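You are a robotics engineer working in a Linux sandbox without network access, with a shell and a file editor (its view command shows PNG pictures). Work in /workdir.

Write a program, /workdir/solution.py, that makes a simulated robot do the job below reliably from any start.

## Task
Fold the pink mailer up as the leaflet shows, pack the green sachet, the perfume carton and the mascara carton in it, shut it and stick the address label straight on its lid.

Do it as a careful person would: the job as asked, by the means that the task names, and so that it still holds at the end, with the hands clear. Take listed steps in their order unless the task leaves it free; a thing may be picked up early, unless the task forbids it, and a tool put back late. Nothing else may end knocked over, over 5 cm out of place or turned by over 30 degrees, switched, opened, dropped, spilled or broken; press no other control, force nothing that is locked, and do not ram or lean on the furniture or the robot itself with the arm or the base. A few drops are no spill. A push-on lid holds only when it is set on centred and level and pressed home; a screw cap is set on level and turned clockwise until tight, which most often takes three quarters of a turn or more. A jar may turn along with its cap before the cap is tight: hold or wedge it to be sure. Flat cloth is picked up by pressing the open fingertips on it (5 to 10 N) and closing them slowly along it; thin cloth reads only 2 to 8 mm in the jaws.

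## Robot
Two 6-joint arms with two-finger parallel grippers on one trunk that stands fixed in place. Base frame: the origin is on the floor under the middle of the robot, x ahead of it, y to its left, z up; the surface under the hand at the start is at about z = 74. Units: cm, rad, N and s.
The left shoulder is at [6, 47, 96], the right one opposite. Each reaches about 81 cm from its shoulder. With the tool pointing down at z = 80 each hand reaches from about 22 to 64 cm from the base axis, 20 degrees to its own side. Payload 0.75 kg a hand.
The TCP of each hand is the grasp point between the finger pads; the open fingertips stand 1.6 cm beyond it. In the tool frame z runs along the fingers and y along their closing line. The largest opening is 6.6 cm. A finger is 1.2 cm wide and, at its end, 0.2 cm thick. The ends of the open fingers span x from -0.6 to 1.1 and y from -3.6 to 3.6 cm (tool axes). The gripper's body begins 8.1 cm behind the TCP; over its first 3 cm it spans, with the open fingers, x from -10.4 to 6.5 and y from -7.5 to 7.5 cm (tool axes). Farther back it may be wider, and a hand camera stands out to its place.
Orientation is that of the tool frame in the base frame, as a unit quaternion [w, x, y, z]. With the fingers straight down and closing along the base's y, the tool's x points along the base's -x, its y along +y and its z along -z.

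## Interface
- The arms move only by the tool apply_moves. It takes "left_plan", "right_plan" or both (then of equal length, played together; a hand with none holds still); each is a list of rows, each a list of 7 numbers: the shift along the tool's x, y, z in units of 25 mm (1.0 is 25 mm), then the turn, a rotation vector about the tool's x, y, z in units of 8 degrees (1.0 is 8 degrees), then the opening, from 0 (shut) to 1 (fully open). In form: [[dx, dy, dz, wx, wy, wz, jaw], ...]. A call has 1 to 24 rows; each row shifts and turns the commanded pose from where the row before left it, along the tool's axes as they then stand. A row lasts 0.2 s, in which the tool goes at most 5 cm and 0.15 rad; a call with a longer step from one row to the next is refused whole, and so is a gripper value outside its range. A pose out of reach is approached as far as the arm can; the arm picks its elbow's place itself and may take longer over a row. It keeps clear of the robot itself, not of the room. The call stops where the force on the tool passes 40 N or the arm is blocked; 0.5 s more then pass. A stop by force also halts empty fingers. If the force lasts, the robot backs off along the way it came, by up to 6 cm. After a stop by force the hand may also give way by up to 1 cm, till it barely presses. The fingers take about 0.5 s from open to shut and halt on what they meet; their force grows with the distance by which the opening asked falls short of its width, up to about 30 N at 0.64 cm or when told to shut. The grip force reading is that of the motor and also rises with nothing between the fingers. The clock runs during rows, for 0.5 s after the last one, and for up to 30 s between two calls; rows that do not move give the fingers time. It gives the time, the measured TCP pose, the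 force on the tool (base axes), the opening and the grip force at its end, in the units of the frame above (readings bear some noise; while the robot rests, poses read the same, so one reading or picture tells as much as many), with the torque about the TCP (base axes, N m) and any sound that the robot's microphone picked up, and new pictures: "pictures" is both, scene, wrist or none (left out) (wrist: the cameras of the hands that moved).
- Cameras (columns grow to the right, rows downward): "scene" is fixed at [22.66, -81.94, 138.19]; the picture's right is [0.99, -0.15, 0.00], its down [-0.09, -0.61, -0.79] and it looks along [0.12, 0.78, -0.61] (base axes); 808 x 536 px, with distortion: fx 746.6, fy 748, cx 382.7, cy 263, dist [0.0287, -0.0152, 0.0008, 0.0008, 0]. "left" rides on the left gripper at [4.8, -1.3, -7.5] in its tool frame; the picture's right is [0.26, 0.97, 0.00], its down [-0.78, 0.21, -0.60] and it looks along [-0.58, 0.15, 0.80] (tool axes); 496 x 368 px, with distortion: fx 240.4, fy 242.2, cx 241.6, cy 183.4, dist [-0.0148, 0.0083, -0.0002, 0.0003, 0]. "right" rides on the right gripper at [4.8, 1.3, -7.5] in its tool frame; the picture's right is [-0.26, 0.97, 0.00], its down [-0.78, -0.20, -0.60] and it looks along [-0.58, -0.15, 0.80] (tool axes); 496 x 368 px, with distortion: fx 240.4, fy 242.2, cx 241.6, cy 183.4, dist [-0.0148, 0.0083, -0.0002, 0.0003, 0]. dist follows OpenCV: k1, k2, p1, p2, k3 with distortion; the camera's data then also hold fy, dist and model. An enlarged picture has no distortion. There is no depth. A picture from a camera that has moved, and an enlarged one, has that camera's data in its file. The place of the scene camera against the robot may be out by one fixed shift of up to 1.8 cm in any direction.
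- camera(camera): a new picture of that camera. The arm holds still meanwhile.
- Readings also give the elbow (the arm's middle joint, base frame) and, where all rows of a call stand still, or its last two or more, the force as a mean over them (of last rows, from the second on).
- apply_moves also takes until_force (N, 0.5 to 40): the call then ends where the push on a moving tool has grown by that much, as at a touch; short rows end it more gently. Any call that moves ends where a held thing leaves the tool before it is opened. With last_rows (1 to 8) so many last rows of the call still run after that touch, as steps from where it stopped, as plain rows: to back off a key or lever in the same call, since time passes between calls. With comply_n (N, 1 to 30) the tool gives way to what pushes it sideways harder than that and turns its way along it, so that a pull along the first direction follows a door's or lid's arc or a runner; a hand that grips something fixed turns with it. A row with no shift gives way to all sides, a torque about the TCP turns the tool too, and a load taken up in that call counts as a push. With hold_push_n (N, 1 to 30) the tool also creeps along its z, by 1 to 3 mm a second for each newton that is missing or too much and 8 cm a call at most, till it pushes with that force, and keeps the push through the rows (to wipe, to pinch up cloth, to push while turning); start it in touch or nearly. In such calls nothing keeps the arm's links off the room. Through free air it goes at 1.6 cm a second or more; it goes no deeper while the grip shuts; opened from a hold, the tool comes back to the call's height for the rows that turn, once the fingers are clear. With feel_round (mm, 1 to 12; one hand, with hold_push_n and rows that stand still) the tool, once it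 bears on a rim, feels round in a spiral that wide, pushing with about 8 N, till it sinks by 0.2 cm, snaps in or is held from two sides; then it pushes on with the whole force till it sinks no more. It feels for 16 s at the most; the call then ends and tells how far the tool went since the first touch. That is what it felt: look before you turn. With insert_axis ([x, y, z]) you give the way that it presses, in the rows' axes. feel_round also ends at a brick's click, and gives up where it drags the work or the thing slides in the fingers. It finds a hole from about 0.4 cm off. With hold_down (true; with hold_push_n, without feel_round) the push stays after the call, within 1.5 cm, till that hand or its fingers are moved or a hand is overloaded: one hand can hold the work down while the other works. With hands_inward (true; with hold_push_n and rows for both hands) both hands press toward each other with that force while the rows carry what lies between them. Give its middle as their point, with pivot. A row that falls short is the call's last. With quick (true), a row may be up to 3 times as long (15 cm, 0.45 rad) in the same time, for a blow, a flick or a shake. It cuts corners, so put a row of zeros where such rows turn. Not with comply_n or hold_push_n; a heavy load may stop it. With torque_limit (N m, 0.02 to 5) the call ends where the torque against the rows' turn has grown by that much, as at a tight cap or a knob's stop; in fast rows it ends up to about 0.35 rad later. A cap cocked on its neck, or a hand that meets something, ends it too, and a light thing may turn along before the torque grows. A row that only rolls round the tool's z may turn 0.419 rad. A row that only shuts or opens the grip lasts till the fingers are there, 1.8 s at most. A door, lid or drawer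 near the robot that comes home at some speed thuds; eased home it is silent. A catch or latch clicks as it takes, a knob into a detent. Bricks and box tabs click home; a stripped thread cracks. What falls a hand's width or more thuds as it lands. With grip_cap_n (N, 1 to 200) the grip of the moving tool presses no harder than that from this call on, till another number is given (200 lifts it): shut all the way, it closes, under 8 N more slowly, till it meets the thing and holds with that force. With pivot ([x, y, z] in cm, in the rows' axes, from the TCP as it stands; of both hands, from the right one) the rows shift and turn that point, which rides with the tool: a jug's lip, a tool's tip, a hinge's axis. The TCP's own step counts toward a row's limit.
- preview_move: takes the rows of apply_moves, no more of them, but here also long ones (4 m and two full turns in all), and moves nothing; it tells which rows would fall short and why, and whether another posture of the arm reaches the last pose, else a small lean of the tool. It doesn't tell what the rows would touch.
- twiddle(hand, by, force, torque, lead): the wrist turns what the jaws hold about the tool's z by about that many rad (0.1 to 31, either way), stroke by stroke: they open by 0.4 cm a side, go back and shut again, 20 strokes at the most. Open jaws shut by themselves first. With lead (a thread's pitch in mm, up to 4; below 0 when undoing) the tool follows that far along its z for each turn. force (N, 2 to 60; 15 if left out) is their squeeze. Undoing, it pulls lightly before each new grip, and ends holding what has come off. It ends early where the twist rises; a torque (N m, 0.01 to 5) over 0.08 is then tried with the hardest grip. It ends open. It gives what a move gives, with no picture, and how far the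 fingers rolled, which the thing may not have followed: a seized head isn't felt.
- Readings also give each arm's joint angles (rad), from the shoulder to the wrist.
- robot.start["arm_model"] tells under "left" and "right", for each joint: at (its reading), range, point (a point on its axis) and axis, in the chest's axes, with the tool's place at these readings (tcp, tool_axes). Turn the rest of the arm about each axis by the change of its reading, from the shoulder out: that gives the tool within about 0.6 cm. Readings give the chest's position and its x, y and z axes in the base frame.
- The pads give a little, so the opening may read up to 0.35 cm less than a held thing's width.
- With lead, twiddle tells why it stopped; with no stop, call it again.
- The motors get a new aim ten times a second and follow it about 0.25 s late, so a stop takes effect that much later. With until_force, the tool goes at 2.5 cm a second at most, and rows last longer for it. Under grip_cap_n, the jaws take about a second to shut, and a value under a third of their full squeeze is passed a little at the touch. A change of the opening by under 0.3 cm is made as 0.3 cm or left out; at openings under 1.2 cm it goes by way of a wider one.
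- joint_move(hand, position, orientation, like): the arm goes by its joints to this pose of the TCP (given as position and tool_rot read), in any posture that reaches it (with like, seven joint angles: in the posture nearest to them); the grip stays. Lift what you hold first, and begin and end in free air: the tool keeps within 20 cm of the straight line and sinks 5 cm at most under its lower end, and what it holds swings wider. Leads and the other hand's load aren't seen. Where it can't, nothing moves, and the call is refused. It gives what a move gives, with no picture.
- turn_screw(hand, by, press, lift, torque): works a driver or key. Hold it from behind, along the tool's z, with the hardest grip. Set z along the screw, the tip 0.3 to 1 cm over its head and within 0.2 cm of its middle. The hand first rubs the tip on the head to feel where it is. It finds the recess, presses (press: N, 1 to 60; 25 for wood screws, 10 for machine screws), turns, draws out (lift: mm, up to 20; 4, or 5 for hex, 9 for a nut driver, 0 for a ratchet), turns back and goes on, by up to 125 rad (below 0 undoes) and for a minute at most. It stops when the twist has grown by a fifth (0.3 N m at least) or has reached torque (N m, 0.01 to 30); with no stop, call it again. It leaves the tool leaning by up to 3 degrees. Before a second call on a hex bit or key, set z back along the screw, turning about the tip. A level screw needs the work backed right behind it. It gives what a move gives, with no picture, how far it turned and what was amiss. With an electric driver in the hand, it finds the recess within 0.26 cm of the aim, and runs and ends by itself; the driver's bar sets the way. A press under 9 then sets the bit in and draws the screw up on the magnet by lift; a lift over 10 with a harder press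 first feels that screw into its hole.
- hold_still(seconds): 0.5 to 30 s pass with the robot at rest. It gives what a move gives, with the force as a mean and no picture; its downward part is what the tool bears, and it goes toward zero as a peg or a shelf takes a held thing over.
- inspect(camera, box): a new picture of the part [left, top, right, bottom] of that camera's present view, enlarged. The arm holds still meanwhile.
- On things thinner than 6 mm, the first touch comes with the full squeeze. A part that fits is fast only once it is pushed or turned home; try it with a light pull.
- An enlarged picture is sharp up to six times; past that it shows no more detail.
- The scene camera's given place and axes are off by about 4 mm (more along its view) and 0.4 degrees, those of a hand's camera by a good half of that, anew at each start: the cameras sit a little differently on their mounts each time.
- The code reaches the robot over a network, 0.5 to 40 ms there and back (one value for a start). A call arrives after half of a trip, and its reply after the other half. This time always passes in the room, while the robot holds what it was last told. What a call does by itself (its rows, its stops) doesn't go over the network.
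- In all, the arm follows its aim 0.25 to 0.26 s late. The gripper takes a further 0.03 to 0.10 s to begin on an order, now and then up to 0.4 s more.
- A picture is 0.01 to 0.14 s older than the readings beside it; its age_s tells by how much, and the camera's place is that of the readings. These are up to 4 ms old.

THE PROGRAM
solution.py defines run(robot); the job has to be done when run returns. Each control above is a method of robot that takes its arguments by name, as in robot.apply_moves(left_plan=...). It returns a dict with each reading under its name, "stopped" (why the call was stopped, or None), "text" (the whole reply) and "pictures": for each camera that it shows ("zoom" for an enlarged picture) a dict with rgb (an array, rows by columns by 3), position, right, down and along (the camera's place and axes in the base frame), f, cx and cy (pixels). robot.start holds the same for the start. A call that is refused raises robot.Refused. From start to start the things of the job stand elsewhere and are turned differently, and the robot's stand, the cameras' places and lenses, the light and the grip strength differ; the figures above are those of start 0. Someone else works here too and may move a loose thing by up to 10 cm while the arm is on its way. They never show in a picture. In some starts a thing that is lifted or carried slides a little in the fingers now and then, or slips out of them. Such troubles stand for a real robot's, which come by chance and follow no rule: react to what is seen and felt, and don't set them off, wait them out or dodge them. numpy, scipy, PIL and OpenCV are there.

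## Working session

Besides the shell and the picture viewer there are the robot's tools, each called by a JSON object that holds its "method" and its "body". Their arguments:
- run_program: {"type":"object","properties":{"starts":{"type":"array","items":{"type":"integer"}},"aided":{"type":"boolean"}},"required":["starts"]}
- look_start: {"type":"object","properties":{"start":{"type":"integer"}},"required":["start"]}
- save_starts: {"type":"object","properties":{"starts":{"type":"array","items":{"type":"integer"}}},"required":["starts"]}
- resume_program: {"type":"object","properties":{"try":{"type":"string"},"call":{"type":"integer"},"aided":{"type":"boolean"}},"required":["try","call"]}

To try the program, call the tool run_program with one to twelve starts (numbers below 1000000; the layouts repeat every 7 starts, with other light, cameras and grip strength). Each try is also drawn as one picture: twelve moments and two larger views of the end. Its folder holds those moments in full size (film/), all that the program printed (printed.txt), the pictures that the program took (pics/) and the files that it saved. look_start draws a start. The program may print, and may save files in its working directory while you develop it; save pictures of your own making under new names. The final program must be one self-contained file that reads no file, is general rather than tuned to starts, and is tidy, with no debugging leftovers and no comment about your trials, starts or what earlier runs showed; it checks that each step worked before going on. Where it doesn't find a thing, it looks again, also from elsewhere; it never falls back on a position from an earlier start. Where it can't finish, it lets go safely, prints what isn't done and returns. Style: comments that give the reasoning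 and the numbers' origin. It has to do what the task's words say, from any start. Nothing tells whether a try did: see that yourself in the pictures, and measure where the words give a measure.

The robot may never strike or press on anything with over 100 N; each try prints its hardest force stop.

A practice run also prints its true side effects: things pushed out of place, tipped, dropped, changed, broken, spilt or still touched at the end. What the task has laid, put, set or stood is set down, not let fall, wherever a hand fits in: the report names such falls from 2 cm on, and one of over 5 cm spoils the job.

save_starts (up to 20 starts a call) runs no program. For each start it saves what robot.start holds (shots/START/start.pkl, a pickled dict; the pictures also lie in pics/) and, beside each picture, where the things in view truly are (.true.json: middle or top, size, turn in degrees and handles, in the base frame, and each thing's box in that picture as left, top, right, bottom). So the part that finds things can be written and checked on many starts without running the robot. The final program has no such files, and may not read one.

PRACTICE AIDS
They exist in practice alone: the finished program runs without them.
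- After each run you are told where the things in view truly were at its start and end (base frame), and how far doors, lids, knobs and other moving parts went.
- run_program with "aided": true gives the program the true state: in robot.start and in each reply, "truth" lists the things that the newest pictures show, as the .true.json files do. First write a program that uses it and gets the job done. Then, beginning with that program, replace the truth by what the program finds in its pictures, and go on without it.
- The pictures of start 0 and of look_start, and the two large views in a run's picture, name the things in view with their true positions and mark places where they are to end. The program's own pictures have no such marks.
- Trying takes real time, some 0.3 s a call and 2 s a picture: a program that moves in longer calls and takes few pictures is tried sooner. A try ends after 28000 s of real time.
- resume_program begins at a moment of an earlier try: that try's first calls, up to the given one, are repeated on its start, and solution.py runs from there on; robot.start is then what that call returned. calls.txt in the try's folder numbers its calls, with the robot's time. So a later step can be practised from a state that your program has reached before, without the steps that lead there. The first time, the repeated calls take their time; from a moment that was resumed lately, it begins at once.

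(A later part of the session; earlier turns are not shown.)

```bash
cd /workdir/dev; wc -l p*.py; cat mk.sh
```

```text
  100 p1_motion.py
  135 p2_model.py
  140 p3_view.py
  232 p4_belief.py
   97 p4b_things.py
  189 p5_rig.py
  104 p5b_park.py
  475 p6_fold.py
  125 p7_shut.py
  229 p8_goods.py
   65 p9_job.py
   10 pk.py
   13 pr.py
 1914 total
#!/bin/bash
# dev build: parts + logging harness + optional scripts
cd /workdir/dev; cat p1_motion.py p2_model.py p3_view.py p4_belief.py p4b_things.py p5_rig.py p5b_park.py p6_fold.py p7_shut.py p8_goods.py p9_job.py d_truth.py d_dev.py "$@" > ../solution.py
python -c "import ast;ast.parse(open('/workdir/solution.py').read())"
```

```bash
cd /workdir/dev; cat p1_motion.py p5_rig.py p5b_park.py
```

```text
import re
from collections import namedtuple
from contextlib import suppress
from functools import partial
from itertools import product

import numpy as np
import cv2
from scipy.spatial.transform import Rotation

HANDS = ("left", "right")
TIP = np.array([0.33, 0, 1.65])     # midway between the fingertips, in the tool frame
HALF_OPEN = 3.3     # half of the largest opening


def rotv(v):
    return cv2.Rodrigues(np.asarray(v, float))[0]


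def logr(R):
    return Rotation.from_matrix(R).as_rotvec()


def rx(a):
    c, s = np.cos(a), np.sin(a)
    return np.array([[1, 0, 0], [0, c, -s], [0, s, c]])


def ry(a):
    c, s = np.cos(a), np.sin(a)
    return np.array([[c, 0, s], [0, 1, 0], [-s, 0, c]])


def rz(a):
    c, s = np.cos(a), np.sin(a)
    return np.array([[c, -s, 0], [s, c, 0], [0, 0, 1]])


rad, deg, norm = np.radians, np.degrees, np.linalg.norm
DOWN = np.diag([-1.0, 1.0, -1.0])


def vec(*a):
    return np.array(a, float)


def tool(azimuth, tilt, roll=0):
    """Fingers lean by tilt from straight down toward azimuth. With roll 0 the hand camera hangs
    underneath and the jaws close sideways; with roll +-90 one finger is below the other."""
    return rz(-rad(azimuth)) @ ry(-rad(tilt)) @ DOWN @ rz(-rad(roll))


SHOULDER = {"left": vec(6, 47, 96), "right": vec(6, -47, 96)}
SIDE = {"left": 1, "right": -1}
UPPER, FORE, HAND = vec(5.96, 0, 30), 30.0, 19.97
LOWEST, HIGHEST = vec(-3.03, -1.79, 0.3, -3.03, -1.81, -3.03), vec(3.03, 1.2, 3.08, 3.03, 2.17, 3.03)
STIFFNESS = vec(80, 260, 185, 37, 75, 37)
LAG = vec(4, 11.5, 9.5, 3, 3, 5) * 1e-3
SAG = vec(0, 5.5, -1.5, 0, 0, 0) * 1e-3


def chain(hand, q):
    """TCP, tool axes, and each joint's point and axis, for angles counted the same way on both arms."""
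    R = rz(q[0]); p = SHOULDER[hand]
    points, axes = [p, p], [R[:, 2], R[:, 1]]
    R = R @ ry(q[1]); p = p + R @ UPPER
    points.append(p); axes.append(R[:, 1])
    R = R @ ry(q[2]); p = p + FORE * R[:, 2]
    points += [p, p, p]; axes.append(R[:, 2])
    R = R @ rz(q[3]); axes.append(R[:, 1])
    R = R @ ry(q[4]); axes.append(R[:, 2])
    R = R @ rz(q[5])
    return p + HAND * R[:, 2], R, np.array(points), np.array(axes)


def joints(hand, p, R, near=None):
    """Elbow-up inverse of chain(). The arm stretches toward a wrist place that is out of its reach."""
    w = p - HAND * R[:, 2] - SHOULDER[hand]
    upper, crank = norm(UPPER), np.arctan2(UPPER[0], UPPER[2])
    c = (w @ w - upper ** 2 - FORE ** 2) / (2 * upper * FORE)
    bend, yaw = np.arccos(np.clip(c, -0.97, 0.99)), np.arctan2(w[1], w[0])
    lift = np.arctan2(np.hypot(w[0], w[1]), w[2]) - np.arctan2(FORE * np.sin(bend), upper + FORE * np.cos(bend)) - crank
    M = (rz(yaw) @ ry(lift + bend + crank)).T @ R
    a, b, c = np.arctan2(M[1, 2], M[0, 2]), np.arccos(np.clip(M[2, 2], -1, 1)), np.arctan2(M[2, 1], -M[2, 0])
    q = vec(yaw, lift, bend + crank, a, b, c)
    if near is not None:
        other = q + vec(0, 0, 0, np.pi, -2 * b, np.pi)
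        both = [near + (x - near + np.pi) % (2 * np.pi) - np.pi for x in (q, other)]
        q = min(both, key=lambda x: norm(x - near))
    return q


def read_joints(reply, hand):
    a, s = reply[hand + "_joint angles"], -SIDE[hand]
    return vec(s * a[0], a[1], a[3], s * a[4], a[5], s * a[6])


def read_pose(reply, hand):
    w, x, y, z = reply[hand + "_tool_rot"]
    return vec(*reply[hand + "_position"]), Rotation.from_quat([x, y, z, w]).as_matrix()


class Blocked(Exception):
    """The robot stopped a move before its end."""


# A waypoint in the base frame: the place midway between the fingertips, the tool's axes, the opening,
# the push wanted on the surroundings (N), and the most the tips may travel in a row on the way there.
Way = namedtuple("Way", "tip R jaw push step")


class Rig:
    """Moves the true fingertips along waypoints, through the estimated errors of the arms."""

    def __init__(self, robot):
        self.robot, self.last, self.belief, self.clicks = robot, robot.start, Belief(), 0
        self.white = {name: table_colour(picture) for name, picture in robot.start["pictures"].items()}
        self.fingers, self.empty_grip = True, 0.0       # both are the left hand's, measured by calibrate()
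        self.command = {hand: read_pose(self.last, hand) for hand in HANDS}
        self.jaw = dict.fromkeys(HANDS, 1.0)
        self.q, self.lag, self.way, self.rows = {}, {}, {}, {}
        self.drop_plans()

    def drop_plans(self):
        """Forget what is queued; the next waypoints start from where the hands are."""
        for hand in HANDS:
            self.q[hand], self.lag[hand], self.rows[hand] = read_joints(self.last, hand), np.zeros(6), []
            self.way[hand] = Way(*self.pose(hand), self.jaw[hand], np.zeros(3), 1)

    def pose(self, hand):
        p, R = true_chain(hand, read_joints(self.last, hand), self.belief.x)[:2]
        return p + R @ TIP, R

    def frame(self):
        x, y, yaw = self.belief.x[:3]
        return vec(x, y, TABLE), rz(yaw)

    def folds(self, hand):
        """The fold angles in degrees, those of the side panels being the ones on this hand's side."""
        return {name.replace(hand + " ", ""): deg(self.belief.x[5 + i]) for i, name in enumerate(NAMES) if i}

    def width(self, hand):
        return self.last[hand + "_grip_width"]

    def expect(self, hand, **folds):
        for name, angle in folds.items():
            self.belief.expect(panel_index(hand, name.replace("_", " ")), rad(angle))

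    def settle(self, hand, **folds):
        for name, angle in folds.items():
            self.belief.settle(panel_index(hand, name.replace("_", " ")), rad(angle))

    def expect_pose(self, pose):
        self.belief.x[:3] = pose

    def at(self, hand, place, lean, jaw, finger=0, push=(0, 0, 0), step=4.0, frame=None):
        """A waypoint in the mailer's frame, mirrored so that one description serves both hands.

        place and push are (toward the lid, toward this hand's side, up from the table). lean is
        (azimuth, tilt, roll) as for tool(), the azimuth counted from the lid's direction toward the
        other hand's side. finger 1 or -1 puts that finger's tip at the place; with roll 90, finger 1
        is the lower one."""
        origin, B = frame or self.frame()
        s = SIDE[hand]
        mirror = np.diag([1, s, 1])
        R = B @ mirror @ (tool(*lean) if isinstance(lean, tuple) else lean) @ mirror
        tip = origin + B @ (vec(*place) * (1, s, 1)) - R[:, 1] * s * finger * HALF_OPEN * jaw
        return Way(tip, R, jaw, B @ (vec(*push) * (1, s, 1)), step)

    def motor_angles(self, hand, tip, R):
        """The joint readings at which the true fingertips are at this pose."""
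        e = self.belief.x[ARM[hand]]
        B, S = rotv(e[9:12]), SHOULDER[hand]
        for _ in range(3):      # where a wrist joint ends on its stop, the lean gives way and the tips keep their place
            q = joints(hand, S + (tip - R @ TIP - S - e[6:9]) @ B, B.T @ R) - e[:6]
            past = (abs(q) > 2.6) & (q * self.q[hand] < -5)     # just past a stop: stay there rather than spin round
            q = np.clip(q - 2 * np.pi * np.sign(q) * past, LOWEST, HIGHEST)
            p, R = true_chain(hand, q, self.belief.x)[:2]
            miss = norm(p + R @ TIP - tip)
            if miss < 0.05:
                break
        if miss > 3:
            self.drop_plans()
            raise Blocked(f"the {hand} hand cannot reach {tip.round(1)}")
        return q

    def add_row(self, hand, tip, R, jaw, push):
        q = self.motor_angles(hand, tip, R)
        # Friction leaves each joint behind its command by LAG, and a push bends it by torque / STIFFNESS.
        self.lag[hand] = np.clip(self.lag[hand] + 2 * (q - self.q[hand]), -LAG, LAG)
        self.q[hand] = q
        points, axes = chain(hand, q)[2:]
        bent = q + self.lag[hand] - SAG + np.cross(axes, (tip - points) / 100) @ push / STIFFNESS
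        goal = chain(hand, np.clip(bent, LOWEST, HIGHEST))[:2]
        self.rows[hand].append((*goal, float(jaw)))

    def queue(self, hand, path):
        """The tips go in straight lines. The tool turns as the joints would, which keeps the wrist in its range."""
        for b in path:
            a = self.way[hand]
            start, end = self.motor_angles(hand, a.tip, a.R), self.motor_angles(hand, b.tip, b.R)

            def axes(t):
                return true_chain(hand, start + (end - start) * t, self.belief.x)[1]

            turn = max(6 * norm(logr(axes(t / 6).T @ axes((t + 1) / 6))) for t in range(6))
            count = int(max(norm(b.tip - a.tip) / b.step, turn / 0.135, abs(end - start).max() / 0.25, norm(b.push - a.push) / 8) - 1e-6) + 1
            for t in np.arange(1, count + 1) / count:
                tip, jaw, push = (u + (v - u) * t for u, v in ((a.tip, b.tip), (a.jaw, b.jaw), (a.push, b.push)))
                self.add_row(hand, tip, axes(t), np.clip(jaw, 0, 1), push)
            self.way[hand] = b

    def plan(self, ways):
        """Queue {hand: waypoints}; the hands set out together, after all that was queued before."""
        for hand, path in ways.items():
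            self.queue(hand, path)
        self.pause(0)

    def pause(self, rows):
        length = max(map(len, self.rows.values())) + rows
        for hand, queued in self.rows.items():
            queued += [queued[-1] if queued else (*self.command[hand], float(self.way[hand].jaw))] * (length - len(queued))

    def call(self, name, **arguments):
        reply = getattr(self.robot, name)(**arguments)
        self.last = {**self.last, "pictures": {}, **reply}
        self.clicks += sum(line.count("click") for line in reply["text"].splitlines() if line.startswith("heard"))
        return reply

    def steps_to(self, goals):
        """Rows that take both commanded poses to these, split so that none passes 5 cm or 0.15 rad."""
        moves = {hand: (goals[hand][0] - p, logr(A.T @ goals[hand][1])) for hand, (p, A) in self.command.items()}
        parts = int(max(max(norm(shift) / 4.9, norm(turn) / 0.148) for shift, turn in moves.values())) + 1
        rows = [{hand: [*map(float, shift @ self.command[hand][1] @ rotv(turn * i / parts) / 2.5 / parts),
                        *map(float, deg(turn) / 8 / parts), goals[hand][2]] for hand, (shift, turn) in moves.items()} for i in range(parts)]
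        return rows

    def play(self, pictures=None, chunk=24, carrying=False, **options):
        """Send the queued rows. A picture is up to 0.14 s older than its readings, so a still row precedes it."""
        self.pause(1 if pictures else 0)
        todo = [dict(zip(HANDS, goals)) for goals in zip(*(self.rows[hand] for hand in HANDS))]
        self.rows, slides = {hand: [] for hand in HANDS}, 0
        while todo:
            rows, done, before = [], [], self.command
            for goals in todo:
                more = self.steps_to(goals)
                if rows and len(rows) + len(more) > chunk:
                    break
                rows += more
                done.append(len(rows))
                self.command = {hand: goals[hand][:2] for hand in HANDS}
            if pictures and len(done) == len(todo):
                options["pictures"] = pictures
            try:
                reply = self.call("apply_moves", **{hand + "_plan": [row[hand] for row in rows] for hand in HANDS}, **options)
            except self.robot.Refused as refusal:
                self.command = before
                self.drop_plans()
                raise Blocked(str(refusal))
            trouble = reply["stopped"] or ("out of reach" in reply["text"] and "a pose was out of reach")
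            stop = re.search(r"stopped in row (\d+)", reply["text"])
            last = min(int(stop[1]), len(rows)) if stop else len(rows)
            self.jaw = {hand: rows[max(last - 1, 0)][hand][6] for hand in HANDS}
            if trouble:
                # After a stop the robot takes the measured poses as the commanded ones.
                self.command = {hand: read_pose(self.last, hand) for hand in HANDS}
                done, slides = [n for n in done if n < last], slides + 1
                # Card that slides between the fingers while it is being folded is no mishap: go on from here.
                if carrying or "left the tool" not in trouble or slides > 4:
                    self.drop_plans()
                    raise Blocked(trouble)
            todo = todo[len(done):]

    def views(self):
        """The newest pictures by camera, each aimed as the estimate has it."""
        views = {name: View(picture, self.white[name], *((name, read_joints(self.last, name)) if name in HANDS else ()))
                 for name, picture in self.last["pictures"].items()}
        for view in views.values():
            aim(view, self.belief.x)
        return views

    def glance(self, **options):
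        """Finish the queued moves and take pictures."""
        self.play("both", **options)
        return self.views()

    def look(self, **options):
        """Finish the queued moves and bring the estimate of the mailer up to date."""
        self.belief.track(list(self.glance(**options).values()))


class Unfinished(Exception):
    """A step of the job could not be done."""


OTHER = {"left": "right", "right": "left"}
ramp = np.interp
# Place and lean from which each hand's camera sees the whole box, clear of the open lid and of the goods;
# the second pair looks from further forward, for what the first does not show.
OUTLOOKS = (((-2, 23, 17), (90, 8, 0)), ((-7, 18, 19), (70, 0, 0)))
CALIBRATION_POSES = (((4, 13, 16), (90, 15, 90)), ((4, 12, 14), (90, 60, 170)), ((2, 14, 15), (90, 8, 0)))


def rise(rig, hand, height):
    """Waypoints that let a push off gently and then lift the hand."""
    way = rig.way[hand]
    return [way._replace(tip=way.tip + UP * z, push=np.zeros(3), step=step) for z, step in ((1, 1), (height, 3))]


def park(rig, place=OUTLOOKS[0][0], lean=OUTLOOKS[0][1]):
    """Lift both hands over the walls, take them out to their sides before they turn, and look."""
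    origin, axes = rig.frame()
    for hand in HANDS:
        u, v, z = (rig.way[hand].tip - origin) @ axes * (1, SIDE[hand], 1)
        if z < 9 or rig.way[hand].push.any():
            rig.queue(hand, rise(rig, hand, max(10 - z, 1)))
        if v < 17:
            clear = rig.at(hand, (u + 0.5 * (place[0] - u) * (u < 5), 17, max(z, 13)), lean, 1)
            rig.queue(hand, [rig.way[hand]._replace(tip=clear.tip, step=4)])
        rig.queue(hand, [rig.at(hand, place, lean, 1)])
    rig.look()


def back_off(rig):
    """After a stop: ease the grips and draw the fingers back along their own length."""
    for hand in HANDS:
        way = rig.way[hand]._replace(jaw=min(1, (rig.width(hand) + 2) / (2 * HALF_OPEN)), push=np.zeros(3))
        rig.queue(hand, [way, way, way, way._replace(tip=way.tip - 5 * way.R[:, 2] + UP, step=1.5)])
    rig.play(grip_cap_n=200)


def withdraw(rig, blocked=False):
    """Park and look, also after a stop. A fold that was worked on and does not show calls for a second outlook."""
    for _ in range(3):
        try:
            if blocked:
                back_off(rig)
            park(rig)
            if rig.belief.unseen():
                park(rig, *OUTLOOKS[1])
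            return
        except Blocked as stop:
            print("stopped while withdrawing:", stop)
            blocked = True
    raise Unfinished("the hands could not be taken clear")


def achieve(rig, goal, done, *steps, tries=3):
    """Do the steps, each from the parked hands, until done() confirms the goal in a fresh look."""
    for _ in range(tries):
        if done():
            return
        try:
            for step in steps:
                step(rig)
                withdraw(rig)
        except Blocked as stop:
            print(f"trouble with {goal}: {stop}")
            withdraw(rig, blocked=True)
    if not done():
        raise Unfinished(goal)


def calibrate(rig):
    """Find the flat blank. Its known outline, seen in several postures, gives the errors of arms and cameras."""
    belief, views = rig.belief, rig.views()
    for hand in HANDS:
        belief.sight_fingers(views[hand])
    for spread in (14, 26, None):
        views = list(views.values())
        for view in views:
            aim(view, belief.x)
        area, belief.x[:3] = best_match(views, [view.evidence for view in views], 2 * HALF, [(outline, 1) for outline in OUTLINE])
        if area > 500:      # half of the blank's area, seen by one camera
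            break
        if spread is None:
            raise Unfinished("finding the mailer")
        rig.plan({hand: [rig.at(hand, (38, spread, 24), (90, 0, 0), 1, frame=(TABLE * UP, np.eye(3)))] for hand in HANDS})
        views = rig.glance()
    # The hands' cameras start out up to 9 degrees from where they are read, so they are turned onto the blank first.
    turns = [belief.swivel(view, 9 if view.hand else 2) for view in views]
    belief.x, belief.cov = belief.fit(views, None, turns, (1.5, 1.2, 1, 0.8, 0.6, 0.4, 0.3, 0.2, 0.2))
    for place, lean in CALIBRATION_POSES:
        rig.plan({hand: [rig.at(hand, place, lean, 1, frame=(rig.frame()[0], np.eye(3)))] for hand in HANDS})
        views = rig.glance()
        rig.fingers &= views["left"].robot > 0
        views = list(views.values())
        belief.x, belief.cov = belief.fit(views, None, [belief.swivel(view, 4) for view in views])
    rig.fingers = cv2.dilate(rig.fingers.astype(np.uint8), np.ones((9, 9), np.uint8)) > 0
    rig.plan({"left": [rig.way["left"]._replace(jaw=0)]})
    rig.pause(4)
    rig.play()
    rig.empty_grip = rig.last["left_gripper_force"]
```

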